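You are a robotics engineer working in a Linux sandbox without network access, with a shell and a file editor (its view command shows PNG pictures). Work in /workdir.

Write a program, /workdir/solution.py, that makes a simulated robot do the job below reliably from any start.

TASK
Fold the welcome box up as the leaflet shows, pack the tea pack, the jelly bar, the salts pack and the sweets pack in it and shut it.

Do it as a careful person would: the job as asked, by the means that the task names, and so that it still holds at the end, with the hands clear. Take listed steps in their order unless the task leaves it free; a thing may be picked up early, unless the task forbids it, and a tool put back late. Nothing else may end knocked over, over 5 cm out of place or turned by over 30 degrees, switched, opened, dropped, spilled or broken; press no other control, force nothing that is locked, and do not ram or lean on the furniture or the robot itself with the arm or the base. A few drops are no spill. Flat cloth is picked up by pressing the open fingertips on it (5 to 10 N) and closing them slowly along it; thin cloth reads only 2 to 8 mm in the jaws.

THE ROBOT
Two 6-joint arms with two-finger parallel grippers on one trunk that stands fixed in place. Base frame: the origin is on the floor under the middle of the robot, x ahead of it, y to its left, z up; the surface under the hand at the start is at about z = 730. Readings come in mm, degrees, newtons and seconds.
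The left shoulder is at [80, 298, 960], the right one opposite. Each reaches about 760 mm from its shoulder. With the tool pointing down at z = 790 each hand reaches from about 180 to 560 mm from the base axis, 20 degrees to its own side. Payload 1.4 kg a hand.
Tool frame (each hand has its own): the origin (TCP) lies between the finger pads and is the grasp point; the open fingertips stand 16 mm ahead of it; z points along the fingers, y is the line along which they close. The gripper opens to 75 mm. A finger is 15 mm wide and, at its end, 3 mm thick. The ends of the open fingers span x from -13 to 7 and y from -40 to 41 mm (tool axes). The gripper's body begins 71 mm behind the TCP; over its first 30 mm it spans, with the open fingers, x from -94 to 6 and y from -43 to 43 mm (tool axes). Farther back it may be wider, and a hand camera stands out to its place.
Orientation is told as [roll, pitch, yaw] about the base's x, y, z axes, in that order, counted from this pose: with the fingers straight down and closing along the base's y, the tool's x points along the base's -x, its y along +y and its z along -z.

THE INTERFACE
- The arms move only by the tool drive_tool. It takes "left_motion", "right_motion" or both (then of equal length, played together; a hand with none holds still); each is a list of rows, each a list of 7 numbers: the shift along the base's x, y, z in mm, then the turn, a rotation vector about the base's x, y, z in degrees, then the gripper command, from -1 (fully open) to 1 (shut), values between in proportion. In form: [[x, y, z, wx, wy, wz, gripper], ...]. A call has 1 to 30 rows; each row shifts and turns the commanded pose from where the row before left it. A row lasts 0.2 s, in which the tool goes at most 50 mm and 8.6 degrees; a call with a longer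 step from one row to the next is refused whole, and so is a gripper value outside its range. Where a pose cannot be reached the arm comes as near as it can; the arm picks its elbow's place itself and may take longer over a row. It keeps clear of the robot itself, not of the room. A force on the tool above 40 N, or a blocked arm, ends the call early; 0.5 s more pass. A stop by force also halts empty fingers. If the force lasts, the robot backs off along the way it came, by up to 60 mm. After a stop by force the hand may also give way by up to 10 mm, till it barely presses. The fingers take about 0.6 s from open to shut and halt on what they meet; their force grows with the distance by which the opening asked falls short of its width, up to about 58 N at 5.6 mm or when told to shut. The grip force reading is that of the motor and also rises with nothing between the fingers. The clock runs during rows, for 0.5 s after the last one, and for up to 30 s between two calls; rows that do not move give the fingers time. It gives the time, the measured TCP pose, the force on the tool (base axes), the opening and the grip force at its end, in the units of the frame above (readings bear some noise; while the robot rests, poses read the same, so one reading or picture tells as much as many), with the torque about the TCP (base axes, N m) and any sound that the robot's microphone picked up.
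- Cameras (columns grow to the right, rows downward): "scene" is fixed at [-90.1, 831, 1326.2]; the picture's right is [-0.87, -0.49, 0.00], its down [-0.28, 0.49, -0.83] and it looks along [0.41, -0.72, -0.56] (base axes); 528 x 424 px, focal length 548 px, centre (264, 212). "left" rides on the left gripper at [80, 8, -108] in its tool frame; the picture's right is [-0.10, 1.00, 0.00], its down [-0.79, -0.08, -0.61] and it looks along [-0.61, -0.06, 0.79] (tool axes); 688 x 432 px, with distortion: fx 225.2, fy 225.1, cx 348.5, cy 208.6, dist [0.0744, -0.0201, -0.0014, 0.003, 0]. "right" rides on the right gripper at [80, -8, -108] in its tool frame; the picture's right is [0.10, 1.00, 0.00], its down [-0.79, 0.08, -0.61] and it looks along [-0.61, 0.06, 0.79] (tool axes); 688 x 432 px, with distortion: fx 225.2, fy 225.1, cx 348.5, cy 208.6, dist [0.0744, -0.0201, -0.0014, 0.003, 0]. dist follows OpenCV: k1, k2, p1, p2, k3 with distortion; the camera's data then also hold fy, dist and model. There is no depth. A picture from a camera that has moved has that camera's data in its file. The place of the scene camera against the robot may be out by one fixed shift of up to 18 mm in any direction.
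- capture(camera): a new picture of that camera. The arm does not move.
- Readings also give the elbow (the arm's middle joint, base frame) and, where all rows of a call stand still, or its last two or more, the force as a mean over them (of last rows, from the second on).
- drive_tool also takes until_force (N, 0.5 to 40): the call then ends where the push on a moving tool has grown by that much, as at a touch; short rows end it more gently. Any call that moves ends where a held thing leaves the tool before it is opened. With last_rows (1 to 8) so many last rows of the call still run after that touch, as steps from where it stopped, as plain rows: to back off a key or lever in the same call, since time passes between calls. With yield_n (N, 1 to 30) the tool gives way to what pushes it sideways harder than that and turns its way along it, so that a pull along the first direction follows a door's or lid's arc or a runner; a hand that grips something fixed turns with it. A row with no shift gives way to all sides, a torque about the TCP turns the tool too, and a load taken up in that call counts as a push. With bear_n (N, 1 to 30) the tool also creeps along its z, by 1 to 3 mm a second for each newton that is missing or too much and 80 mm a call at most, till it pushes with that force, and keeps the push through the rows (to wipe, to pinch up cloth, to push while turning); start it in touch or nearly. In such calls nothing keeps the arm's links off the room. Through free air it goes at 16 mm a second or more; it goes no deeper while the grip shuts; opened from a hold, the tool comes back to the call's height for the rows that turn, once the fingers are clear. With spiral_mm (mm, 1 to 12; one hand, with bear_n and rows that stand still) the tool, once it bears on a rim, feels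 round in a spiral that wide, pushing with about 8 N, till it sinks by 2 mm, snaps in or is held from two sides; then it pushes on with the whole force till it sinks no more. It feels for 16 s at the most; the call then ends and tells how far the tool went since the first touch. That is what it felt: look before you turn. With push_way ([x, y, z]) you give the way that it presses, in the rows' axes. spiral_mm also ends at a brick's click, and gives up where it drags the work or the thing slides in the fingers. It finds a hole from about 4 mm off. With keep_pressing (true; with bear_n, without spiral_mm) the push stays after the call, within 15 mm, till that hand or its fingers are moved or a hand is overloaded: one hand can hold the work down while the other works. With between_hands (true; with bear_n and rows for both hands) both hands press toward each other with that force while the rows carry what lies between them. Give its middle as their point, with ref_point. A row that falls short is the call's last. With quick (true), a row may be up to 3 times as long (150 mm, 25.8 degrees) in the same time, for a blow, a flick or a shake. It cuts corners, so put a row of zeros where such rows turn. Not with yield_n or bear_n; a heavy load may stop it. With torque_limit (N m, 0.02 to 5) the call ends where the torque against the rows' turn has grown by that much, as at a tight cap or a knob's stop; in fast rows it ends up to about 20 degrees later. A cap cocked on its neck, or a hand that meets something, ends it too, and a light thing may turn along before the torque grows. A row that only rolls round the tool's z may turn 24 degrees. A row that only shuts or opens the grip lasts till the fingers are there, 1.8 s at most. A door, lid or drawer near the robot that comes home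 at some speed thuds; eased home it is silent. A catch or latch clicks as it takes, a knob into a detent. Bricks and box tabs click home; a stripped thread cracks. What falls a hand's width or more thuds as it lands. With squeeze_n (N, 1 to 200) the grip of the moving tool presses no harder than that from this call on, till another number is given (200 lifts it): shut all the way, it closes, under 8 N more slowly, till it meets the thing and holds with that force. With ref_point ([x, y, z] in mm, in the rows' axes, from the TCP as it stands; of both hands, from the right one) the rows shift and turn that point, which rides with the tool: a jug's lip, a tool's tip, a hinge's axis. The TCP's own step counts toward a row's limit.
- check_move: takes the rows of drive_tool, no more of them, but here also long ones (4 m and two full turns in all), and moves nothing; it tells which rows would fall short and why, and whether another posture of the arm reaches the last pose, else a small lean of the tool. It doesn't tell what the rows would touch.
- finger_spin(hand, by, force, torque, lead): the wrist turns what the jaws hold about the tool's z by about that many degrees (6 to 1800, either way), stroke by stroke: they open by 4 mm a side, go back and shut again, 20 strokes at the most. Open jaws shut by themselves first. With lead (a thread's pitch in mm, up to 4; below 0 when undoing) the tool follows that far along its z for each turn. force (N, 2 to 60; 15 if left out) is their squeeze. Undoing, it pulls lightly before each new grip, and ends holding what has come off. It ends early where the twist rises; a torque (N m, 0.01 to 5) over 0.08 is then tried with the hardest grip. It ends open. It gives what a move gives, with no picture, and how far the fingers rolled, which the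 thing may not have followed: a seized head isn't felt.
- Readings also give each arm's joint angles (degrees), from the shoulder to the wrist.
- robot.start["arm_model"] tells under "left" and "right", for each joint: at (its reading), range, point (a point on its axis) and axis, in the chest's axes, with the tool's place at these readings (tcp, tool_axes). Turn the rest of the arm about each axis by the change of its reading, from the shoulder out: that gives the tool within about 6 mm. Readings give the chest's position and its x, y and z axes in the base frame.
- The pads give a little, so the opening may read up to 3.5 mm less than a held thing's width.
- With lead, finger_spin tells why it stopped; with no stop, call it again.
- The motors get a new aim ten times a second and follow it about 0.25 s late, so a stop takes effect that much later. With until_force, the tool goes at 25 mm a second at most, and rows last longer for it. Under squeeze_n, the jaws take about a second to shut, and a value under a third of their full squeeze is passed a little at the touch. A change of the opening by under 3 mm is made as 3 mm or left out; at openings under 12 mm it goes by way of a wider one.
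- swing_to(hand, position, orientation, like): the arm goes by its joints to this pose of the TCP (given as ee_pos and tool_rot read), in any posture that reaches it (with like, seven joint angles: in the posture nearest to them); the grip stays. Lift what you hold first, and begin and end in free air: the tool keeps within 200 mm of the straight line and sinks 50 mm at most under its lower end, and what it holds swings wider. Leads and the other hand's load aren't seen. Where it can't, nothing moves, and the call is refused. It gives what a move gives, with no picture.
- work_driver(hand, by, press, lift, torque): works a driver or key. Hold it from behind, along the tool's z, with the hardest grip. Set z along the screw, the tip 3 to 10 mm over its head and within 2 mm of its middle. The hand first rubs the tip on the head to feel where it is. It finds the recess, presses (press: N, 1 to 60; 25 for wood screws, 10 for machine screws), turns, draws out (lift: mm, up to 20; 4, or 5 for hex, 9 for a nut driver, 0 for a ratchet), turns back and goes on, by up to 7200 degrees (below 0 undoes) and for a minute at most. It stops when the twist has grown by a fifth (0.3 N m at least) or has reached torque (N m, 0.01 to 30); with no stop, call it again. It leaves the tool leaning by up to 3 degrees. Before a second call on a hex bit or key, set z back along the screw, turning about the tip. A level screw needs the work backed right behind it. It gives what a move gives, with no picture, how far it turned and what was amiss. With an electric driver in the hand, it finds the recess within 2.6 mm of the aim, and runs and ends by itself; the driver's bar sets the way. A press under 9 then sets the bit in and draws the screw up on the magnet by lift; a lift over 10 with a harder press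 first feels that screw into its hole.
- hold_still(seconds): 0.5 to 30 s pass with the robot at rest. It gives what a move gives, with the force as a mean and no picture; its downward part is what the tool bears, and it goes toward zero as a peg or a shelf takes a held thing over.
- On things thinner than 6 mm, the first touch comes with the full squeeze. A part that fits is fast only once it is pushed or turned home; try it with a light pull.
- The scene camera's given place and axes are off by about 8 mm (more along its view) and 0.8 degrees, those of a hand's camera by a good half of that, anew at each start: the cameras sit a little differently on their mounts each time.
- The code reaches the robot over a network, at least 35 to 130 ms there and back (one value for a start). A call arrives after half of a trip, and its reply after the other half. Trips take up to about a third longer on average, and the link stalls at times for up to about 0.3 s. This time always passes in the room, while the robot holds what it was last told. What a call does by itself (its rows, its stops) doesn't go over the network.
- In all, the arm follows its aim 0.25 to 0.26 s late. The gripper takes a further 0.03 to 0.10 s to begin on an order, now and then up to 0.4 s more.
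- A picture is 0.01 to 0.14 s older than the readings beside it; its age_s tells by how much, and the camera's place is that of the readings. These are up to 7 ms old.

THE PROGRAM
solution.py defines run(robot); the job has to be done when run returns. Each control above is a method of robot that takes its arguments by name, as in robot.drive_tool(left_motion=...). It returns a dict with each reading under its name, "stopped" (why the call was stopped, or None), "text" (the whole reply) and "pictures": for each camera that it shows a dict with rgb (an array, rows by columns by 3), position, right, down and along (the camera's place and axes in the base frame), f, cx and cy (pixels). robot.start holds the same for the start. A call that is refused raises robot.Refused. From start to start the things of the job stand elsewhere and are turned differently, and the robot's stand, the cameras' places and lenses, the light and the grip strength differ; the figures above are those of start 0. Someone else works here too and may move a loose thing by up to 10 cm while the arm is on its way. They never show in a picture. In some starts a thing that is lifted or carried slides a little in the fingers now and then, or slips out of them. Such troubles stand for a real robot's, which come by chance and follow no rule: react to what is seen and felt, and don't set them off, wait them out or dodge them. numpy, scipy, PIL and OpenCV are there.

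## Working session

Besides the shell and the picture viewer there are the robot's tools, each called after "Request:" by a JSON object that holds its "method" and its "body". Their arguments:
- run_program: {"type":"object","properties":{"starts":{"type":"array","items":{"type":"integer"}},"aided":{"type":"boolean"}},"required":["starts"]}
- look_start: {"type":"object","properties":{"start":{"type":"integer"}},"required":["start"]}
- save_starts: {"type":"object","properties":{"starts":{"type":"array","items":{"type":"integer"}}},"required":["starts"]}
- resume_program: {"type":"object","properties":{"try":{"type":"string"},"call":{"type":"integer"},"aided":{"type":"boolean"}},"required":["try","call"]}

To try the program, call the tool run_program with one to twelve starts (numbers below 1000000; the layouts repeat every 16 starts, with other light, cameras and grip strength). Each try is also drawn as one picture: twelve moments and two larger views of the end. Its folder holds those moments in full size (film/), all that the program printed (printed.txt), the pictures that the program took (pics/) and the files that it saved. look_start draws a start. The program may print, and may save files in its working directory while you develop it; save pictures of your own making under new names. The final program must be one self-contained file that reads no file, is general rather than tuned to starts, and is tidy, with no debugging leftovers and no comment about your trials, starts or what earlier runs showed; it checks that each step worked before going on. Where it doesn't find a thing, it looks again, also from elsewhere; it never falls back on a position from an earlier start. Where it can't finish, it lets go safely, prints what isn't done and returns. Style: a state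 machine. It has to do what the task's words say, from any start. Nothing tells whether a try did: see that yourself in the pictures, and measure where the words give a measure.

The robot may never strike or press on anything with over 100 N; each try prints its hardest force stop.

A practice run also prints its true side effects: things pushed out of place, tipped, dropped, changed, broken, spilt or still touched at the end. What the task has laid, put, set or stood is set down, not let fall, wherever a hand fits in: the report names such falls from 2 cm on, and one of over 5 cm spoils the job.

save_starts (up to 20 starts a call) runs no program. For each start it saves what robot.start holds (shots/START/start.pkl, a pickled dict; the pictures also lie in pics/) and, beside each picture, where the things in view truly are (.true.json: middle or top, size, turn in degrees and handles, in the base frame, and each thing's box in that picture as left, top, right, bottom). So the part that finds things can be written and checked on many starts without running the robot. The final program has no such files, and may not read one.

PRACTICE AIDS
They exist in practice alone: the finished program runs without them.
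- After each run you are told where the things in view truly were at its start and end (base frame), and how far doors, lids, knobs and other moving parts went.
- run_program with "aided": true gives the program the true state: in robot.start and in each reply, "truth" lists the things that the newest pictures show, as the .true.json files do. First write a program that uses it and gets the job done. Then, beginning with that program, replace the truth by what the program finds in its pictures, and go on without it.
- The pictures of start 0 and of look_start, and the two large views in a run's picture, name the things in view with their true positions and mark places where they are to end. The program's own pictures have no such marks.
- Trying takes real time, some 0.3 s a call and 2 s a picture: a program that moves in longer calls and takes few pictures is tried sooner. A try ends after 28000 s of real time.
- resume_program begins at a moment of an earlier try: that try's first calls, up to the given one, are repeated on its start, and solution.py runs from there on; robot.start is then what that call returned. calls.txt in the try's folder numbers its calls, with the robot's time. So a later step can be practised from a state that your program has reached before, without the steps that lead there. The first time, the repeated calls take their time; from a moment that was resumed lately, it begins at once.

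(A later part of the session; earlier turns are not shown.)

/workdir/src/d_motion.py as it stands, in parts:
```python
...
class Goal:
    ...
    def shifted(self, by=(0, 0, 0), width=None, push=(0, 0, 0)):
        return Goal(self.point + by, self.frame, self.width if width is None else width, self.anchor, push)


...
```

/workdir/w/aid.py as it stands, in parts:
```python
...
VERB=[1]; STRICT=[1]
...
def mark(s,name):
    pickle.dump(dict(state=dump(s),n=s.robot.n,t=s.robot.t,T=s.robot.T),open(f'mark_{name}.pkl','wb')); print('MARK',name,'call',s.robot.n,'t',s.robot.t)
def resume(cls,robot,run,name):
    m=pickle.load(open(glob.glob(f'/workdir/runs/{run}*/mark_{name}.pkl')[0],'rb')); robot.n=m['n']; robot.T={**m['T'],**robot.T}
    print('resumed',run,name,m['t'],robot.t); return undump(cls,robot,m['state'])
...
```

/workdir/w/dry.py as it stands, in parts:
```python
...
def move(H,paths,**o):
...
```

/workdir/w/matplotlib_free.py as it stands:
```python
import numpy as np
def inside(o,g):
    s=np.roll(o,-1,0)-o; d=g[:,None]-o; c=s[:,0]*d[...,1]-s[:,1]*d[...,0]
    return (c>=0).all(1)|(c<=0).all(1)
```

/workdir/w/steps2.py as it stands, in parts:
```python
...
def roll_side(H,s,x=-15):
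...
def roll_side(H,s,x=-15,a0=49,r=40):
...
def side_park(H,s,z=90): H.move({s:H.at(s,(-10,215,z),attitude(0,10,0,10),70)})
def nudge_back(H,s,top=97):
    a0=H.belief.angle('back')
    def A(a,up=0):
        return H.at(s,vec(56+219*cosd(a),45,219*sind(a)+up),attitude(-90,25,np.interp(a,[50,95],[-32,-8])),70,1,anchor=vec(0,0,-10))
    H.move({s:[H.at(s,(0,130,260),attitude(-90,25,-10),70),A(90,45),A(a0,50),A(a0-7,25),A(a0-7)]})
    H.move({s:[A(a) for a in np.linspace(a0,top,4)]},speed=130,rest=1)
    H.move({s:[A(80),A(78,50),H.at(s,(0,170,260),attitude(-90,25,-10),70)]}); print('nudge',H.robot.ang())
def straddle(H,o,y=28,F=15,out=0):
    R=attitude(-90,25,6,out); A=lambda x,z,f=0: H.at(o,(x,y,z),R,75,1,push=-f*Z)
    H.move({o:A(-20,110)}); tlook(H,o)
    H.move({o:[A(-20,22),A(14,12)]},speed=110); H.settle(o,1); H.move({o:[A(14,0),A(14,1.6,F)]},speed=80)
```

```bash
cd /workdir; cat w/aid.py w/lib.py w/dry.py w/o.sh; grep -n "^def " w/steps.py
```

```text
"""dev wrapper: logging, truth, checkpoints"""
import sys; sys.path.insert(0,'/workdir/w')
from lib import *
import builtins,re,traceback
def short(n):
    w=n.replace('welcome box ','').split(); return ''.join(x[0] for x in w).upper() if len(w)>1 or w[0]!='lid' else 'LID'
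class Spy:
    def __init__(s,robot):
        s.r=robot; s.start=robot.start; s.Refused=robot.Refused; s.n=0; s.T={}; s.now=[]; s.t=0; s.note(robot.start)
    def note(s,r):
        s.t=r.get('time_s',s.t)
        if r.get('truth'):
            s.now=r['truth']
            for t in r['truth']: s.T[t['name']]=t
    def __getattr__(s,k):
        f=getattr(s.r,k)
        def g(**kw):
            r=f(**kw); s.n+=1; s.note(r); s.last=r; return r
        return g
    def ang(s):
        b=s.T.get('welcome box')
        if not b: return ''
        return f"B{fm(np.array(b['centre'])-(0,0,731))}{b['yaw']+90:.0f}"+(f"/{b['tilt']}" if b['tilt'] else '')+' '+' '.join(f"{short(t['name'])}={t['now']:.0f}" for t in s.now if 'now' in t and abs(t['now'])>0.5)
def cname(n):
    return {'front':'FW','back':'BW','lid':'LID','tuck':'TF'}[n] if isinstance(n,str) else 'LR'[n[1]<0]+{'front ear':'FE','back ear':'BE','wing':'LW','outer':'OW','top':'WT','inner':'IW'}[n[0]]
_drive,_look,_picture=Hands.drive,Hands.look,Hands.picture
VERB=[1]; STRICT=[1]
def fm(v): return '('+' '.join(f'{round(x)}' for x in v)+')'
_regain=Hands.regain
def regain(s,side):
    r=s.reply
    if 'regained' not in r: print(' !! ',r['stopped'] or '',' '.join(l[l.find('row'):][:110] for l in r['text'].split('\n') if 'out of reach' in l),'off',[round(np.linalg.norm(a.told[0]-a.pose[0])) for a in s.arms.values()])
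    if STRICT[0]:
        print('  at stop',[(fm(s.local(h,s.here(h,s.goal[h].anchor).point)),fm(s.arms[h].force)) for h in SIDES],s.robot.ang())
        s.note(s.robot.hold_still(seconds=1)); print('  after',[fm(s.arms[h].force) for h in SIDES]); raise Trouble('stop')
    _regain(s,side); s.reply['regained']=1
Hands.regain=regain
def drive(s,rows,opt):
    ok=_drive(s,rows,opt); r=s.reply
    snd=[l for l in r['text'].split('\n') if 'sound' in l or 'heard' in l]
    if VERB[0] or not ok or snd:
        print(s.robot.n,' | '.join(f"{NAME[h][0]}{fm(s.local(h,s.here(h,s.goal[h].anchor).point))} e{fm(s.miss(h))} F{fm(s.arms[h].force)}"+(f" w{s.arms[h].width:.1f}" if 0.5<s.arms[h].width<74 else '') for h in rows),*[f'[{NAME[h][0]}F{fm(s.arms[h].force)}]' for h in SIDES if h not in rows and np.abs(s.arms[h].force).max()>4],s.robot.ang(),*snd)
    return ok
def picture(s,side):
    p=_picture(s,side); n=s.robot.n
    pickle.dump(dict(side=side,state=dump(s),truth=s.robot.now,data={k:v for k,v in s.robot.last['pictures'][NAME[side]].items()}),open(f'p{n:03d}.pkl','wb'))
    return p
def look(s,side):
    p0=s.here(side).point; p=_look(s,side); b=s.belief
    cv2.imwrite(f'o{s.robot.n:03d}.jpg',overlay(b,p,f'{s.robot.n} {NAME[side]}')[...,::-1])
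    if VERB[0]: print(s.robot.n,' look',NAME[side][0],f'{p.agree}/{p.total}','d',fm(s.here(side).point-p0),'P',fm(b.place),' '.join(f'{cname(n)}~{b.angle(n):.0f}' for n in CREASES if abs(b.angle(n))>1.5),'|',s.robot.ang())
    return p
Hands.drive,Hands.look,Hands.picture=drive,look,picture
def dump(s):
    return pickle.dumps({k:v for k,v in s.__dict__.items() if k!='robot'})
def undump(cls,robot,blob):
    s=cls.__new__(cls); s.__dict__.update(pickle.loads(blob)); s.robot=robot; return s
def mark(s,name):
    pickle.dump(dict(state=dump(s),n=s.robot.n,t=s.robot.t,T=s.robot.T),open(f'mark_{name}.pkl','wb')); print('MARK',name,'call',s.robot.n,'t',s.robot.t)
def resume(cls,robot,run,name):
    m=pickle.load(open(glob.glob(f'/workdir/runs/{run}*/mark_{name}.pkl')[0],'rb')); robot.n=m['n']; robot.T={**m['T'],**robot.T}
    print('resumed',run,name,m['t'],robot.t); return undump(cls,robot,m['state'])
def truth_angles(s,spread=1):
    k={cname(n):n for n in CREASES}
    for t in s.robot.now:
        if 'now' in t: s.belief.expect(k[short(t['name'])],t['now'],spread)
def truth_place(s,shift=6,twist=2):
    b=s.robot.T['welcome box']; s.belief.expect_place(*b['centre'][:2],b['yaw']+90,shift,twist)
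def main(f):
    def run(robot):
        o=open('out.txt','w',buffering=1); p=builtins.print
        builtins.print=lambda *a,**k: p(*a,**{**k,'file':o})
        try: f(Spy(robot),int(re.findall(r'start(\d+)',os.getcwd())[-1]))
        except Trouble as e: print('Trouble',e,[f'{f.name}:{f.lineno}' for f in traceback.extract_tb(e.__traceback__)][1:-3])
        except Exception: print(traceback.format_exc())
        builtins.print=p
    return run
def calib(H):
    v=VERB[0]; VERB[0]=0; truth_place(H,10,3)
    for P,R in(((0,130,150),attitude(0,0)),((0,100,70),attitude(-90,0,0,15)),((0,95,50),attitude(0,25,0,20))):
        H.move({s:H.at(s,P,R,75) for s in SIDES})
        for s in SIDES: H.look(s)
    VERB[0]=v
def T(H,*names):
    d={short(t['name']):t['now'] for t in H.robot.now if 'now' in t}; return [d.get(n) for n in names]

def hold(H,o,p,R,F=22,f=(0,0)):
    H.move({o:[H.at(o,(*p,15),R,0),H.at(o,(*p,0),R,0)]}); H.move({o:H.at(o,(*p,1.6),R,0,push=(*f,-F))},speed=100)
    print('  off',round(np.linalg.norm(H.arms[o].told[0]-H.arms[o].pose[0])))
def unhold(H,o,z=40):
    g=H.goal[o]; H.move({o:[g.shifted(),g.shifted((0,0,z))]},speed=100)
def tlook(H,s): truth_angles(H); H.look(s)
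def both(f): return {s:f(s) for s in SIDES}
import glob,os,sys,pickle,time
import numpy as np
np.set_printoptions(precision=1,suppress=True,linewidth=170)
def load(g,d='/workdir/src'):
    for f in sorted(glob.glob(d+'/[a-z]_*.py')): exec(compile(open(f).read(),f,'exec'),g)
load(globals())
def overlay(b,pic,name=None,zoom=1,allp=False):
    im=cv2.resize(np.clip(pic.rgb,0,255).astype(np.uint8),None,fx=zoom,fy=zoom,interpolation=cv2.INTER_CUBIC)
    pa,pts,al,ou=b.visible_edges(pic,b.frames); hid=b.behind_hands(pic,pts)
    for p,h in zip(pic.project(pts),hid): cv2.circle(im,tuple(np.round((p+.5)*zoom-.5).astype(int)),0 if zoom==1 else 1,(255,0,0) if h else (0,255,255),-1)
    if name: cv2.putText(im,name,(4,14),0,0.5,(255,255,0))
    return im
def sheet(ims,cols,f='/workdir/w/t.png',sc=1):
    ims=[cv2.resize(i,None,fx=sc,fy=sc,interpolation=cv2.INTER_AREA) for i in ims]
    ims=ims+[0*ims[0]]*(-len(ims)%cols)
    cv2.imwrite(f,np.vstack([np.hstack(ims[i:i+cols]) for i in range(0,len(ims),cols)])[...,::-1])
"""offline check of reach and clearance: replaces Hands.move"""
import sys; sys.path.insert(0,'/workdir/w')
import aid
from aid import *
from scipy.spatial import ConvexHull
from matplotlib_free import inside
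def parts(w):
    P={}
    for s in(1,-1):
        P[f'tip{s}']=[(x,s*(w/2+t),z) for xs,T,z in(((6.5,-8.5),3,14.5),((6.5,-18),7,-.5)) for x in xs for t in(0,T)]
        P[f'fin{s}']=[(x,s*(w/2+t),z) for xs,T,z in(((6.5,-18),7,-.5),((6.5,-55),22,-60),((6.5,-55),22,-71)) for x in xs for t in(0,T)]
        P[f'web{s}']=[(x,s*(w/2+t),z) for x,z in((-38,-30),(-94,-66),(-94,-71),(-38,-71)) for t in(0,8)]
    P['stalk']=[(x+a,b,z+a) for x,z in((-14,-140),(75,-125)) for a in(-5,5) for b in(-6,6)]+[(-14,0,-130)]
    P['body']=[(x,y,z) for x in(6,-94) for y in(-43,43) for z in(-71,-101)]
    P['cam']=[(80+x,y,-108+z) for x in(-15,15) for y in(-24,24) for z in(-15,15)]
    P['wrist']=[(-44+32*cosd(a),32*sind(a),z) for a in range(0,360,45) for z in(-101,-210)]
    return {k:np.array(v,float) for k,v in P.items()}
GRID={}
for n,(_,_,_,o) in PANELS.items():
    o=np.array(o,float); g=np.mgrid[o[:,0].min():o[:,0].max():4,o[:,1].min():o[:,1].max():4].reshape(2,-1).T
    e=np.vstack([np.linspace(a,b,int(np.linalg.norm(b-a)/2)+2) for a,b in zip(o,np.roll(o,-1,0))])
    g=np.vstack([g[inside(o,g)],e]); GRID[n]=np.c_[g,np.zeros(len(g))]
_eq={}
def eqs(w):
    w=round(w)
    if w not in _eq: _eq[w]={k:(ConvexHull(v).equations,v) for k,v in parts(w).items()}
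    return _eq[w]
IGN=set(); TOL=[2]; QUIET=[0]; WORST=[]
def clash(H,tcp,fr,w):
    out={}; F=H.belief.frames
    for k,(E,v) in eqs(w).items():
        z=(tcp+v@fr.T)[:,2].min()-730
        if z<(-2 if k[:3]=="tip" else TOL[0]+4): out[k[:3]+'/table']=z
        for n,g in GRID.items():
            if n in IGN and k[:3] in('tip','fin','web'): continue
            if k[:3]=='tip' and abs(F[n][0][2,2])>.99 and (g[0]@F[n][0].T+F[n][1])[2]<736: continue
            p=(g@F[n][0].T+F[n][1]-tcp)@fr
            p=p[(np.abs(p-v.mean(0))<np.ptp(v,axis=0)/2+8).all(1)]
            if len(p):
                d=(p@E[:,:3].T+E[:,3]).max(1).min()
                if d<TOL[0]: kk=k[:3]+'/'+(cname(n) if n!='base' else 'base'); out[kk]=min(d,out.get(kk,99))
    return out
def axis(tcp,fr): return tcp+np.array([(-44,0,z) for z in(-85,-130,-170,-210)])@fr.T
def move(H,paths,**o):
    paths={s:p if isinstance(p,list) else [p] for s,p in paths.items()}; line=sys._getframe(1); msg=''
    for s,path in paths.items():
        a=H.goal[s]; arm=H.arms[s]; bad={}
        for i,b in enumerate(path):
            rv=turn_vector(b.frame@a.frame.T); n=int(max(np.linalg.norm(b.tcp-a.tcp)/10,np.linalg.norm(rv)/6,abs(b.width-a.width)/15))+1
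            for k in np.arange(1,n+1)/n:
                tcp,fr=a.tcp+(b.tcp-a.tcp)*k,turn(rv*k)@a.frame
                arm.joints,m=arm.solve(tcp,fr,arm.joints)
                c=clash(H,tcp,fr,a.width+(b.width-a.width)*k)
                mg=np.minimum(arm.joints-arm.limits[:,0],arm.limits[:,1]-arm.joints)
                if m>1: c['REACH%d'%mg.argmin()]=-m
                elif mg.min()<5: c['margin%d'%mg.argmin()]=mg.min()
                cam=tcp+fr@vec(80,0,-108)
                if cam[2]<860 and cam[0]<192: c['cam/trunk']=cam[0]-192
                if len(paths)==1:
                    g=H.goal[-s]; d=np.linalg.norm(axis(tcp,fr)[:,None]-axis(g.tcp,g.frame),axis=2).min()
                    if d<105: c['arms']=d
                for kk,v in c.items():
                    if v<bad.get(kk,(1e9,))[0]: bad[kk]=(v,i+k)
            a=b
        H.goal[s]=a; arm.told_width=arm.width=a.width
        if bad: msg+=' '+NAME[s][0]+': '+' '.join(f'{k}={v:.0f}@{i:.1f}' for k,(v,i) in bad.items())
        WORST.extend((k,v) for k,(v,i) in bad.items())
    if msg and not QUIET[0]: print(f'  {line.f_code.co_name}:{line.f_lineno}{msg}')
    return True
class Fake:
    n=0; now=[]; T={}
    def ang(s): return ''
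    def hold_still(s,**k): return None
Hands.move=move; Hands.look=lambda s,side: None; Hands.settle=lambda *a,**k: None; Hands.note=lambda s,r: r; Hands.miss=lambda s,side: np.zeros(3)
aid.mark=mark=lambda *a: None; aid.truth_place=lambda *a: None
def world(x=360,y=0,yaw=0,**ang):
    m=pickle.load(open('/workdir/runs/035_start13/mark_e.pkl','rb')); H=undump(Hands,Fake(),m['state'])
    H.belief.state[:48]=0; H.belief.place[:]=x,y,730.8,yaw; H.belief.state[ANGLES]=0; angles(H,**ang)
    for s in SIDES:
        g=H.goal[s]=H.at(s,(-10,215,130),attitude(0,10,0,10),60); H.arms[s].joints=H.arms[s].solve(g.tcp,g.frame,H.arms[s].zero)[0]
    return H
def angles(H,**ang):
    k={cname(n):n for n in CREASES}
    for n,v in ang.items():
        for nn in([n] if n in k else ['L'+n,'R'+n]): H.belief.state[ANGLES][CREASES.index(k[nn])]=v
def ignore(*names):
    IGN.clear(); IGN.update(n for n in CREASES if cname(n) in names or cname(n)[1:] in names)
#!/bin/bash
# o.sh run [filter]
for f in /workdir/runs/$1*/out.txt; do echo "== $f"; sed -E 's/ [LR][A-Z][A-Z]=-?[12]\b//g; s/ \[[lr]F\([^]]*\]//' $f | grep -vE "${2:-^resumed}"; done; date +%H:%M
3:def pos(H,s): return H.local(s,H.here(s,H.goal[s].anchor).point)
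4:def holder(H,o,p,R,F=20,f=(0,0),look=True):
8:def pry(H,s,name,p,front,C,L,zs,lam2=14,w=60):
21:def press(H,s,direction,tol=1.0,n=4):
29:def shift_pack(H,s,name,to):
35:def drag(H,x,y,yaw,F=4,spot=(-10,110)):
46:def back_lift(H,s):
54:def back_sweep(H,s,a0,a1,r=119):
62:def edge_h(H,name):
68:def trial(H,s,name,p,front,stages,w=60):
82:def catch(H,s,name,p,front,C,w=60):
92:def back_lift(H,s):
100:def front_lift(H,s):
105:def front_sweep(H,s,a0,a1,r=44,y=66):
112:def drag(H,x,y,yaw,F=4,spot=(-10,110),R=attitude(0,5,0,8)):
124:def back_lift(H,s,lam=59):
132:def back_sweep(H,s,a0,a1,r=119,wait=0):
141:def wait(H,t): H.note(H.robot.hold_still(seconds=t))
142:def back_sweep(H,s,a0,a1,r=105):
149:def back_over(H,s,a0,a1,r=46):
157:def relocate(H,*sides):
160:def over(H,s,end,a0,a1,beta=40,u=30,y=104,e=-4,step=12,hold=3):
```

```bash
cd /workdir; cat src/c_vision.py
```

```text
# ----------------------------------------------------------------------------- pictures

GREY, BROWN = vec(1.04, 1, 0.915), vec(1.13, 1, 0.75)


class Picture:
    """A picture with its lens and the place where its camera is believed to be."""

    def __init__(self, data, balance=None):
        self.raw = data["rgb"].astype(np.float32)
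        self.rgb = self.raw * (first_balance(self.raw) if balance is None else balance).astype(np.float32)
        self.height, self.breadth = self.rgb.shape[:2]
        self.focus = vec(data["f"], data.get("fy", data["f"]))
        self.centre = vec(data["cx"], data["cy"])
        self.lens = np.array(data.get("dist", [0.0] * 5), float)
        axes = Rotation.from_matrix(np.array([data["right"], data["down"], data["along"]]).T).as_matrix()
        self.given = np.array(data["position"], float), axes
        self.eye, self.axes = self.given
        self.card = cardness(self.rgb)

    def project(self, points):
        local = (points - self.eye) @ self.axes
        depth = np.maximum(local[..., 2], 1e-3)
        x, y = local[..., 0] / depth, local[..., 1] / depth
        k1, k2, p1, p2, k3 = self.lens
        r2 = np.minimum(x * x + y * y, 4.0)
        gain = 1 + r2 * (k1 + r2 * (k2 + r2 * k3))
        bent = x * gain + 2 * p1 * x * y + p2 * (r2 + 2 * x * x), y * gain + p1 * (r2 + 2 * y * y) + 2 * p2 * x * y
        return np.stack(bent, axis=-1) * self.focus + self.centre

    def rays(self, pixels):
        matrix = np.array([[self.focus[0], 0, self.centre[0]], [0, self.focus[1], self.centre[1]], [0, 0, 1]])
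        flat = cv2.undistortPoints(np.asarray(pixels, np.float64).reshape(-1, 1, 2), matrix, self.lens)[:, 0]
        return np.c_[flat, np.ones(len(flat))] @ self.axes.T

    def shows(self, points, margin=4):
        pixels = self.project(points)
        inside = (pixels > margin) & (pixels < vec(self.breadth, self.height) - margin)
        return inside.all(axis=-1) & (((points - self.eye) @ self.axes)[..., 2] > 20)

    def slopes(self, points):
        """Pixels per mm of a shift of each point along x, y and z."""
        return np.stack([self.project(points + 0.5 * d) - self.project(points - 0.5 * d) for d in (X, Y, Z)], axis=-1)


def sample(image, pixels):
    return ndimage.map_coordinates(image, [pixels[..., 1], pixels[..., 0]], order=1, mode="nearest")


def ramp(value, low, high):
    return np.clip((value - low) / (high - low), 0, 1)


def first_balance(rgb):
    """Channel gains that take out the colour cast, judged by the dim, nearly grey pixels."""
    top, bottom = rgb.max(axis=-1), rgb.min(axis=-1)
    grey = rgb[(top > 40) & (top < 110) & (bottom > 0.68 * top)]
    gains = GREY / grey.mean(axis=0) if len(grey) > 500 else np.ones(3)
    return gains / gains[1]


def cardness(rgb):
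    """From 0 to 1: how much each pixel looks like brown card, in light or shade."""
    red, green, blue = np.moveaxis(cv2.GaussianBlur(rgb, (0, 0), 0.8), -1, 0)
    warm = (red - blue) / (red + 25)
    hue = (green - blue) / np.maximum(red - blue, 1)
    return ramp(warm, 0.14, 0.22) * ramp(warm, 0.66, 0.56) * ramp(hue, 0.3, 0.42) * ramp(hue, 1.0, 0.88)


# ----------------------------------------------------------------------------- what is believed

OFFSET, SAG, PLAY, MOUNT = slice(0, 6), slice(6, 12), slice(12, 18), slice(18, 24)
ARM_PART = {LEFT: slice(0, 24), RIGHT: slice(24, 48)}
PLACE, ANGLES = slice(48, 52), slice(52, 52 + len(CREASES))
PLAY_SPREAD = 0.4


class Belief:
    """Kalman filter over the errors of both arms and their cameras, the carton's place and its folds."""

    def __init__(self, arms, table):
        self.arms = arms
        arm = [2.5] * 5 + [4.0] + [0.01, 0.2, 0.3, 0.6, 0.6, 0.3] + [PLAY_SPREAD] * 6 + [4.0] * 3 + [0.5] * 3
        self.cov = np.diag(np.r_[arm, arm, 30, 30, 2, 10, [0.1] * len(CREASES)] ** 2)
        self.state = np.zeros(len(self.cov))
        self.state[PLACE][2] = table + CARD / 2
        self.seen_at = {side: arms[side].joints for side in SIDES}

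    # -- the carton

    @property
    def place(self):
        return self.state[PLACE]

    @property
    def frames(self):
        return fold(self.place, self.state[ANGLES])

    def angle(self, name):
        return self.state[ANGLES][CREASES.index(name)]

    def spread(self, name):
        index = ANGLES.start + CREASES.index(name)
        return np.sqrt(self.cov[index, index])

    def reset(self, index, value, spread):
        self.state[index] = value
        self.cov[index, :] = self.cov[:, index] = 0
        self.cov[index, index] = spread ** 2

    def expect(self, name, angle, spread):
        self.reset(ANGLES.start + CREASES.index(name), angle, spread)

    def expect_place(self, x, y, yaw, shift, twist):
        for index, value, spread in ((0, x, shift), (1, y, shift), (3, yaw, twist)):
            self.reset(PLACE.start + index, value, spread)

    def loosen(self, shift, twist):
        for index, spread in ((0, shift), (1, shift), (3, twist)):
            self.cov[PLACE.start + index, PLACE.start + index] += spread ** 2

    # -- the arms

    def joint_error(self, side, joints):
        part = self.state[ARM_PART[side]]
        kept = np.exp(-np.abs(joints - self.seen_at[side]) / 8)
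        return part[OFFSET] + part[SAG] * self.arms[side].sag_levers(joints) + part[PLAY] * kept

    def true_pose(self, side):
        arm = self.arms[side]
        return arm.chain(arm.joints + self.joint_error(side, arm.joints))[:2]

    def forget_play(self, side):
        """The play of a joint is a new one after it has moved."""
        joints = self.arms[side].joints
        kept = np.ones(len(self.state))
        kept[ARM_PART[side]][PLAY] = np.exp(-np.abs(joints - self.seen_at[side]) / 8) * 0.9
        self.state *= kept
        self.cov = self.cov * np.outer(kept, kept) + np.diag((1 - kept ** 2) * PLAY_SPREAD ** 2)
        self.seen_at[side] = joints

    def aim(self, side, picture):
        """Put the picture's camera where it truly is."""
        arm, mount = self.arms[side], self.state[ARM_PART[side]][MOUNT]
        (tcp, frame), (true_tcp, true_frame) = arm.chain(arm.joints)[:2], self.true_pose(side)
        picture.eye = true_tcp + true_frame @ (frame.T @ (picture.given[0] - tcp) + mount[:3])
        picture.axes = true_frame @ turn(mount[3:]) @ frame.T @ picture.given[1]

    def camera_jacobian(self, side, picture, points, pulls, riding=False):
        """Change of pulls . point with the state, as the camera sees it; riding points move with the tool."""
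        arm, jac = self.arms[side], np.zeros((len(points), len(self.state)))
        _, frame, axes, pivots = arm.chain(arm.joints + self.joint_error(side, arm.joints))
        part = jac[:, ARM_PART[side]]
        if not riding:
            swing = -np.radians(np.einsum("nji,ni->nj", np.cross(axes, points[:, None] - pivots), pulls))
            part[:, OFFSET] = part[:, PLAY] = swing
            part[:, SAG] = swing * arm.sag_levers(arm.joints)
        part[:, MOUNT] = -np.c_[pulls @ frame, np.radians(np.cross(points - picture.eye, pulls) @ frame)]
        return jac

    def carton_jacobian(self, frames, panels, points, pulls):
        jac = np.zeros((len(points), len(self.state)))
        jac[:, PLACE] = np.c_[pulls, np.radians(np.cross(points - self.place[:3], pulls)[:, 2])]
        for index, name in enumerate(CREASES):
            axis, pivot = crease_line(frames, name)
            jac[:, ANGLES.start + index] = np.radians(np.cross(points - pivot, pulls) @ axis) * MOVED_BY[panels, index]
        return jac

    def correct(self, prior, jac, misses, weights):
        """One Gauss-Newton step; returns the covariance that goes with it."""
        cov = np.linalg.inv(np.linalg.inv(self.cov) + (jac.T * weights) @ jac)
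        self.state = prior + cov @ (jac.T * weights) @ (misses + jac @ (self.state - prior))
        return (cov + cov.T) / 2

    # -- measuring

    def visible_edges(self, picture, frames):
        """The edge samples that show against something other than card."""
        axes = np.array([frame[0] for frame in frames.values()])[EDGE_PANEL]
        origins = np.array([frame[1] for frame in frames.values()])[EDGE_PANEL]
        points = np.einsum("nij,nj->ni", axes, EDGE_POINT) + origins
        normals = np.einsum("nij,nj->ni", axes, EDGE_NORMAL)
        along = np.cross(axes[:, :, 2], normals)
        outward = np.cross(along, points - picture.eye)
        outward *= (np.sign(np.sum(outward * normals, axis=1)) / np.linalg.norm(outward, axis=1))[:, None]
        points = points + axes[:, :, 2] * (np.sign(np.sum(outward * axes[:, :, 2], axis=1)) * CARD / 2)[:, None]
        beside = np.minimum(*(first_hit(frames, picture.eye, points + d * outward, EDGE_PANEL) for d in (0.3, 2.5)))
        free = np.where(EDGE_SLOT, beside > 0.98, np.isinf(beside)) & picture.shows(points)
        return EDGE_PANEL[free], points[free], along[free], outward[free]

    def find_edges(self, picture, points, along, outward, reach):
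        """Search across each edge for where the card ends."""
        pixels, slopes = picture.project(points), picture.slopes(points)
        tangent = np.einsum("nij,nj->ni", slopes, along)
        across = np.c_[-tangent[:, 1], tangent[:, 0]] / np.linalg.norm(tangent, axis=1)[:, None]
        pulls = np.einsum("ni,nij->nj", across, slopes)
        sense = np.sign(np.sum(pulls * outward, axis=1))[:, None]
        across, pulls = across * sense, pulls * sense
        reach = reach(pulls)[:, None]
        steps = np.arange(-np.ceil(reach.max()) - 3, np.ceil(reach.max()) + 3.01, 0.5)
        spots = pixels[:, None] + across[:, None] * steps[:, None]
        red, card, steps = sample(picture.rgb[..., 0], spots), sample(picture.card, spots), steps[6:-6]
        drop = np.abs(red[:, 4:-8] - red[:, 8:-4]) * (card[:, :-12] > 0.5) * (card[:, 12:] < 0.5)
        drop *= np.abs(steps) <= reach
        best = np.argmax(drop * np.exp(-(steps / reach) ** 2), axis=1)
        peak = drop[np.arange(len(best)), best]
        near = np.maximum(drop - 0.6 * peak[:, None], 0) * (np.abs(steps - steps[best][:, None]) < 2.1)
        return (near @ steps) / (near.sum(axis=1) + 1e-9), peak > 10, pulls, reach[:, 0]

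    def fit(self, side, picture):
        """Fit the carton's outline to the picture; returns how many edge points agree, and of how many."""
        self.forget_play(side)
        prior, cov, agree = self.state.copy(), self.cov, np.zeros(0, bool)
        for share in (2.5, 1.6, 0.9, 0.5, 0.25, 0.1, 0.0):
            self.aim(side, picture)
            frames = self.frames
            panels, points, along, outward = self.visible_edges(picture, frames)
            clear = ~self.behind_hands(picture, points)
            panels, points, along, outward = panels[clear], points[clear], along[clear], outward[clear]
            if len(points) < 10:
                break

            def jacobian(pulls):
                return (self.camera_jacobian(side, picture, points, pulls)
                        + self.carton_jacobian(frames, panels, points, pulls))

            def reach(pulls):
                jac = jacobian(pulls)
                return np.clip(share * np.sqrt(np.sum(jac @ self.cov * jac, axis=1)), 2.5, 40)

            misses, found, pulls, reaches = self.find_edges(picture, points, along, outward, reach)
            jac, start = jacobian(pulls), self.state.copy()
            for _ in range(4):
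                left = misses - jac @ (self.state - start)
                weights = found / (1 + (left / (reaches / 4)) ** 2) / 1.5 ** 2
                cov = self.correct(prior, jac, left, weights)
            agree = found & (np.abs(left) < 1.5)
        self.cov = cov
        self.aim(side, picture)
        return int(agree.sum()), len(agree)

    def behind_hands(self, picture, points):
        """Which points the fingers or the hands' bodies may hide."""
        hidden = np.zeros(len(points), bool)
        rays = points - picture.eye
        lengths = np.linalg.norm(rays, axis=1)
        for side in SIDES:
            tcp, frame = self.true_pose(side)
            half = self.arms[side].width / 2
            balls = [(-3 - 0.45 * d, s * (half + 2 + 0.16 * d), 15 - d, 5 + 0.33 * d)
                     for s in SIDES for d in (0, 5, 11, 18, 27, 38, 52, 68)]
            balls += [(-35, y, -85, 48) for y in (-25, 25)] + [(-44, 0, z, 45) for z in (-130, -170, -210)]
            balls = np.array(balls + [(80, 0, -108, 35)] * int(np.linalg.norm(tcp - picture.eye) > 170))
            centres = tcp + balls[:, :3] @ frame.T - picture.eye
            depth = np.clip(rays @ centres.T / lengths[:, None], 0, lengths[:, None])
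            gap = np.sum(centres ** 2, axis=1) - 2 * depth * (rays @ centres.T) / lengths[:, None] + depth ** 2
            hidden |= (gap < balls[:, 3] ** 2).any(axis=1)
        return hidden

    def fit_fingertips(self, side, picture):
        """Where the fingertips show against card, they tell how the camera sits on the hand."""
        tcp, frame = self.true_pose(side)
        for finger in SIDES:
            point = tcp + frame @ (SEEN_TIP + finger * (self.arms[side].width / 2 + 1.0) * Y)
            self.aim(side, picture)
            pixel, found = picture.project(point), find_fingertip(picture, picture.project(point))
            if found is not None:
                jac = self.camera_jacobian(side, picture, np.array([point] * 2), picture.slopes(point), riding=True)
                if (found - pixel) @ np.linalg.solve(jac @ self.cov @ jac.T + np.eye(2), found - pixel) < 12:
                    self.cov = self.correct(self.state.copy(), jac, found - pixel, np.ones(2))


def find_fingertip(picture, pixel, size=24, zoom=4):
    """The top of the dark point that reaches into a window of card from below."""
    left, top = np.round(pixel).astype(int) - size
    window = np.s_[top:top + 2 * size, left:left + 2 * size]
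    red = cv2.resize(picture.rgb[window][..., 0], None, fx=zoom, fy=zoom, interpolation=cv2.INTER_CUBIC)
    labels, _ = ndimage.label(red < (np.percentile(red, 3) + np.median(red)) / 2)
    bottom = labels[-1][labels[-1] > 0]
    if not len(bottom):
        return None
    rows, columns = np.nonzero(labels == np.bincount(bottom).argmax())
    found = (vec(columns[rows < rows.min() + 1.5 * zoom].mean(), rows.min()) + 0.5) / zoom - 0.5 + (left, top)
    around = found + 6 * np.array([(-1.2, 0.6), (-1, 0), (-0.7, -0.7), (0, -1), (0.7, -0.7), (1, 0), (1.2, 0.6)])
    return found if rows.min() > 2 * zoom and sample(picture.card, around).min() > 0.5 else None
```

```bash
cd /workdir; cat > solution.py <<'E'
import sys; sys.path.insert(0,'/workdir/w')
from steps2 import *
@main
def run(robot,st):
    H=resume(Hands,robot,'043_start13','r2'); VERB[0]=1
    g=H.goal[LEFT]; H.move({LEFT:[g.shifted(),g.shifted((0,0,100))]},speed=120)
    straddle(H,LEFT); nudge_back(H,RIGHT); side_park(H,RIGHT); mark(H,'b'); roll_side(H,RIGHT); mark(H,'s2')
E
```

```text
(no output)
```

Request:
{"method": "resume_program", "body": {"try": "043_start13", "call": 157, "aided": true}}

```text
start 13: the program ran to its end; ended at 323 s after 22 calls; force stops 0; side effects: welcome box right side is still touched; welcome box right inner is still touched; picture: runs/044_start13/film.png
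truly, at the start (base frame, mm): welcome box middle [361.0, -5.0, 731.0], turned -91.0 degrees; tea pack middle [442.0, 287.0, 738.0], turned -10.0 degrees; welcome box inside top [365.0, -6.0, 732.0], turned -91.0 degrees; jelly bar middle [342.0, 247.0, 738.0], turned -78.0 degrees; salts pack middle [350.0, -344.0, 738.0], turned 119.0 degrees; sweets pack middle [513.0, -325.0, 738.0], turned 50.0 degrees; welcome box right wall top middle [358.0, -158.0, 731.0], turned to 0.0 degrees (shut 90.0, open 0.0); welcome box right outer wall middle [359.0, -127.0, 731.0], turned to -0.0 degrees (shut 90.0, open 0.0); welcome box right inner wall middle [358.0, -189.0, 731.0], turned to 0.0 degrees (shut 90.0, open 0.0); welcome box right back ear middle [442.0, -122.0, 731.0], turned to 0.0 degrees (shut 90.0, open 0.0); welcome box right front ear middle [276.0, -120.0, 731.0], turned to -0.0 degrees (shut 90.0, open 0.0); welcome box left front ear middle [280.0, 111.0, 731.0], turned to -0.0 degrees (shut 90.0, open 0.0); welcome box left outer wall middle [363.0, 116.0, 731.0], turned to -0.0 degrees (shut 90.0, open 0.0); welcome box left wall top middle [363.0, 147.0, 731.0], turned to 0.0 degrees (shut 90.0, open 0.0); welcome box left inner wall middle [364.0, 178.0, 731.0], turned to 0.0 degrees (shut 90.0, open 0.0); welcome box back wall middle [445.0, -7.0, 731.0], turned to -0.0 degrees (shut 90.0, open 0.0)
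truly, at the end (base frame, mm): welcome box middle [383.0, -2.0, 732.0], turned -105.0 degrees; tea pack middle [453.0, 377.0, 738.0], turned -11.0 degrees; welcome box inside top [387.0, -3.0, 733.0], turned -105.0 degrees; jelly bar middle [342.0, 379.0, 738.0], turned -78.0 degrees; salts pack middle [350.0, -344.0, 738.0], turned 119.0 degrees; sweets pack middle [513.0, -325.0, 738.0], turned 50.0 degrees; welcome box right wall top middle [358.0, -91.0, 791.0], turned to 27.2 degrees (shut 90.0, open 0.0); welcome box right inner wall middle [364.0, -71.0, 773.0], turned to 107.7 degrees (shut 90.0, open 0.0); welcome box right outer wall middle [358.0, -92.0, 760.0], turned to 89.5 degrees (shut 90.0, open 0.0); welcome box front wall middle [322.0, 15.0, 758.0], turned to 75.3 degrees (shut 90.0, open 0.0); welcome box right front ear middle [321.0, -80.0, 763.0], turned to 89.4 degrees (shut 90.0, open 0.0); welcome box right back ear middle [395.0, -100.0, 763.0], turned to 89.4 degrees (shut 90.0, open 0.0); welcome box left front ear middle [370.0, 100.0, 763.0], turned to 80.5 degrees (shut 90.0, open 0.0); welcome box back wall middle [443.0, -18.0, 760.0], turned to 77.7 degrees (shut 90.0, open 0.0); welcome box left outer wall middle [414.0, 111.0, 747.0], turned to 33.7 degrees (shut 90.0, open 0.0); welcome box left back ear middle [445.0, 79.0, 763.0], turned to 80.8 degrees (shut 90.0, open 0.0)
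truly, parts that move: welcome box right wall top turns from 90 (shut) to 0 (open) degrees: 0 at the start, 0 to 57.5 on the way, 27.2 at the end; welcome box right outer wall turns from 90 (shut) to 0 (open) degrees: -0 at the start, -0 to 93 on the way, 89.5 at the end; welcome box right inner wall turns from 90 (shut) to 0 (open) degrees: 0 at the start, -0.1 to 107.7 on the way, 107.7 at the end; welcome box right back ear turns from 90 (shut) to 0 (open) degrees: 0 at the start, 0 to 146.1 on the way, 89.4 at the end; welcome box right front ear turns from 90 (shut) to 0 (open) degrees: -0 at the start, -0 to 142.9 on the way, 89.4 at the end; welcome box left front ear turns from 90 (shut) to 0 (open) degrees: -0 at the start, -1.1 to 144.6 on the way, 80.5 at the end; welcome box left outer wall turns from 90 (shut) to 0 (open) degrees: -0 at the start, -0 to 75.4 on the way, 33.7 at the end; welcome box left wall top turns from 90 (shut) to 0 (open) degrees: 0 at the start, 0 to 6.6 on the way, 1.1 at the end
```

```bash
cd /workdir; w/o.sh 044
```

```text
== /workdir/runs/044_start13/out.txt
158 l(-17 29 100) e(-2 2 -2) F(-1 1 -1) B(376 -5 0)-7 ROW=37 RFE=80 FW=69 LFE=81 RBE=82 LBE=81 BW=58 LOW=35
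159 l(-19 30 109) e(1 2 -1) F(0 -1 0) B(376 -5 0)-7 ROW=37 RFE=80 FW=69 LFE=81 RBE=82 LOW=35 LBE=81
160  look l 108/150 d (0 1 0) P (375 -4 731 -6) FW~69 BW~58 LFE~81 LBE~81 LOW~35 RFE~80 RBE~82 RLW~-18 ROW~37 | B(376 -5 0)-7 ROW=37 RFE=80 FW=69 LFE=81 RBE=82 LOW=35 LBE=81
161 l(12 30 13) e(-1 2 1) F(-1 0 0) B(393 -9 0)-8 FW=70 LFE=81 ROW=36 LOW=35 RFE=80 LBE=81 BW=59
162 l(14 28 12) e(-1 2 1) F(0 0 0) B(393 -9 0)-8 FW=72 LFE=81 ROW=36 LOW=35 RFE=80 LBE=81 BW=59
163 l(9 29 0) e(-4 2 -2) F(-1 0 14) B(394 -9 0)-8 FW=72 LFE=81 ROW=36 LOW=35 RFE=80 LBE=81 BW=59
164 r(202 45 184) e(8 -1 15) F(0 -2 1) w69.6 B(394 -9 0)-8 FW=72 LFE=81 LOW=35 RLW=-18 LBE=81 BW=56 RFE=80
165 r(67 59 221) e(36 -18 4) F(8 -4 0) w70.1 B(382 -4 0)-16 FW=73 TF=9 LFE=80 LOW=34 BW=82 LBE=81 RLW=-18 RFE=80
166 r(0 170 260) e(0 0 0) F(0 0 -1) w69.6 B(382 -4 0)-16 FW=74 LFE=80 LOW=34 BW=80 LBE=81 RFE=80 RBE=82 ROW=35
nudge B(382 -4 0)-16 FW=74 LFE=80 LOW=34 BW=80 LBE=81 RFE=80 RBE=82 ROW=35
167 r(-10 214 92) e(0 1 2) F(-2 0 1) w69.6 B(382 -4 0)-16 FW=74 LFE=80 LOW=34 BW=80 LBE=81 RFE=80 RLW=-18
MARK b call 167 t 305.3
168 r(-15 222 45) e(0 -2 0) F(0 0 0) B(382 -4 0)-16 FW=74 LFE=80 LOW=34 BW=80 LBE=81 RFE=80 ROW=35
169 r(-15 188 52) e(0 0 0) F(1 0 0) B(382 -4 0)-16 FW=74 LFE=80 LOW=34 ROW=35 BW=80 LBE=81 RBE=82 RFE=80
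170 r(-17 90 107) e(-2 0 0) F(0 0 0) B(382 -4 0)-16 RIW=4 FW=74 RWT=5 LFE=80 RLW=-18 ROW=85 RFE=88 RBE=88 LOW=34 BW=78
171 r(-19 70 104) e(-4 1 1) F(0 -1 2) w10.1 B(382 -4 0)-16 RIW=9 FW=74 RWT=10 LFE=80 ROW=91 RFE=92 RBE=92 RLW=-18 LOW=34 BW=78
172 r(-19 56 95) e(-4 0 0) F(-1 -2 1) w25.0 B(382 -4 0)-16 RIW=14 FW=74 RWT=24 LFE=80 ROW=92 RFE=96 RBE=98 RLW=-18 LOW=34 BW=78
173 r(-18 48 85) e(-3 0 0) F(0 0 1) w45.1 B(382 -4 0)-16 RIW=13 RWT=39 FW=74 ROW=93 RFE=100 LFE=80 RBE=103 RLW=-18 LOW=34 BW=78
174 r(-19 43 71) e(-4 0 -1) F(0 1 0) w55.2 B(382 -4 0)-16 RWT=58 RIW=16 FW=74 ROW=91 RFE=100 RBE=98 LFE=80 LOW=34 BW=78 LBE=81
175 r(-17 43 59) e(-2 0 1) F(0 0 2) w55.2 B(382 -4 0)-16 RWT=52 RIW=41 FW=74 ROW=91 RFE=98 RBE=96 LFE=80 LOW=34 BW=78 LBE=81
176 r(-18 51 45) e(-4 -3 0) F(0 1 1) w48.0 B(382 -4 0)-16 RWT=37 RIW=83 ROW=89 FW=74 RFE=90 RBE=89 LFE=80 LOW=34 BW=78 LBE=81
177 r(-15 54 39) e(0 0 5) F(-1 0 4) w40.3 B(382 -4 0)-16 RWT=32 RIW=97 ROW=89 FW=74 RFE=89 RBE=89 LFE=80 LOW=34 BW=78 LBE=81
 !!  stopped in row 1 (right hand): the held thing left the tool; the commanded pose is now the measured one  off [61, 30]
  at stop [('(6 29 4)', '(1 0 1)'), ('(-12 58 40)', '(0 0 0)')] B(383 -2 0)-15 RWT=27 RIW=108 ROW=90 FW=75 RFE=89 RBE=89 LFE=80 BW=78 LOW=34 LBE=81
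  after ['(0 -1 -1)', '(0 0 1)']
Trouble stop ['run:7', 'roll_side:258', 'move:87']
13:06
```

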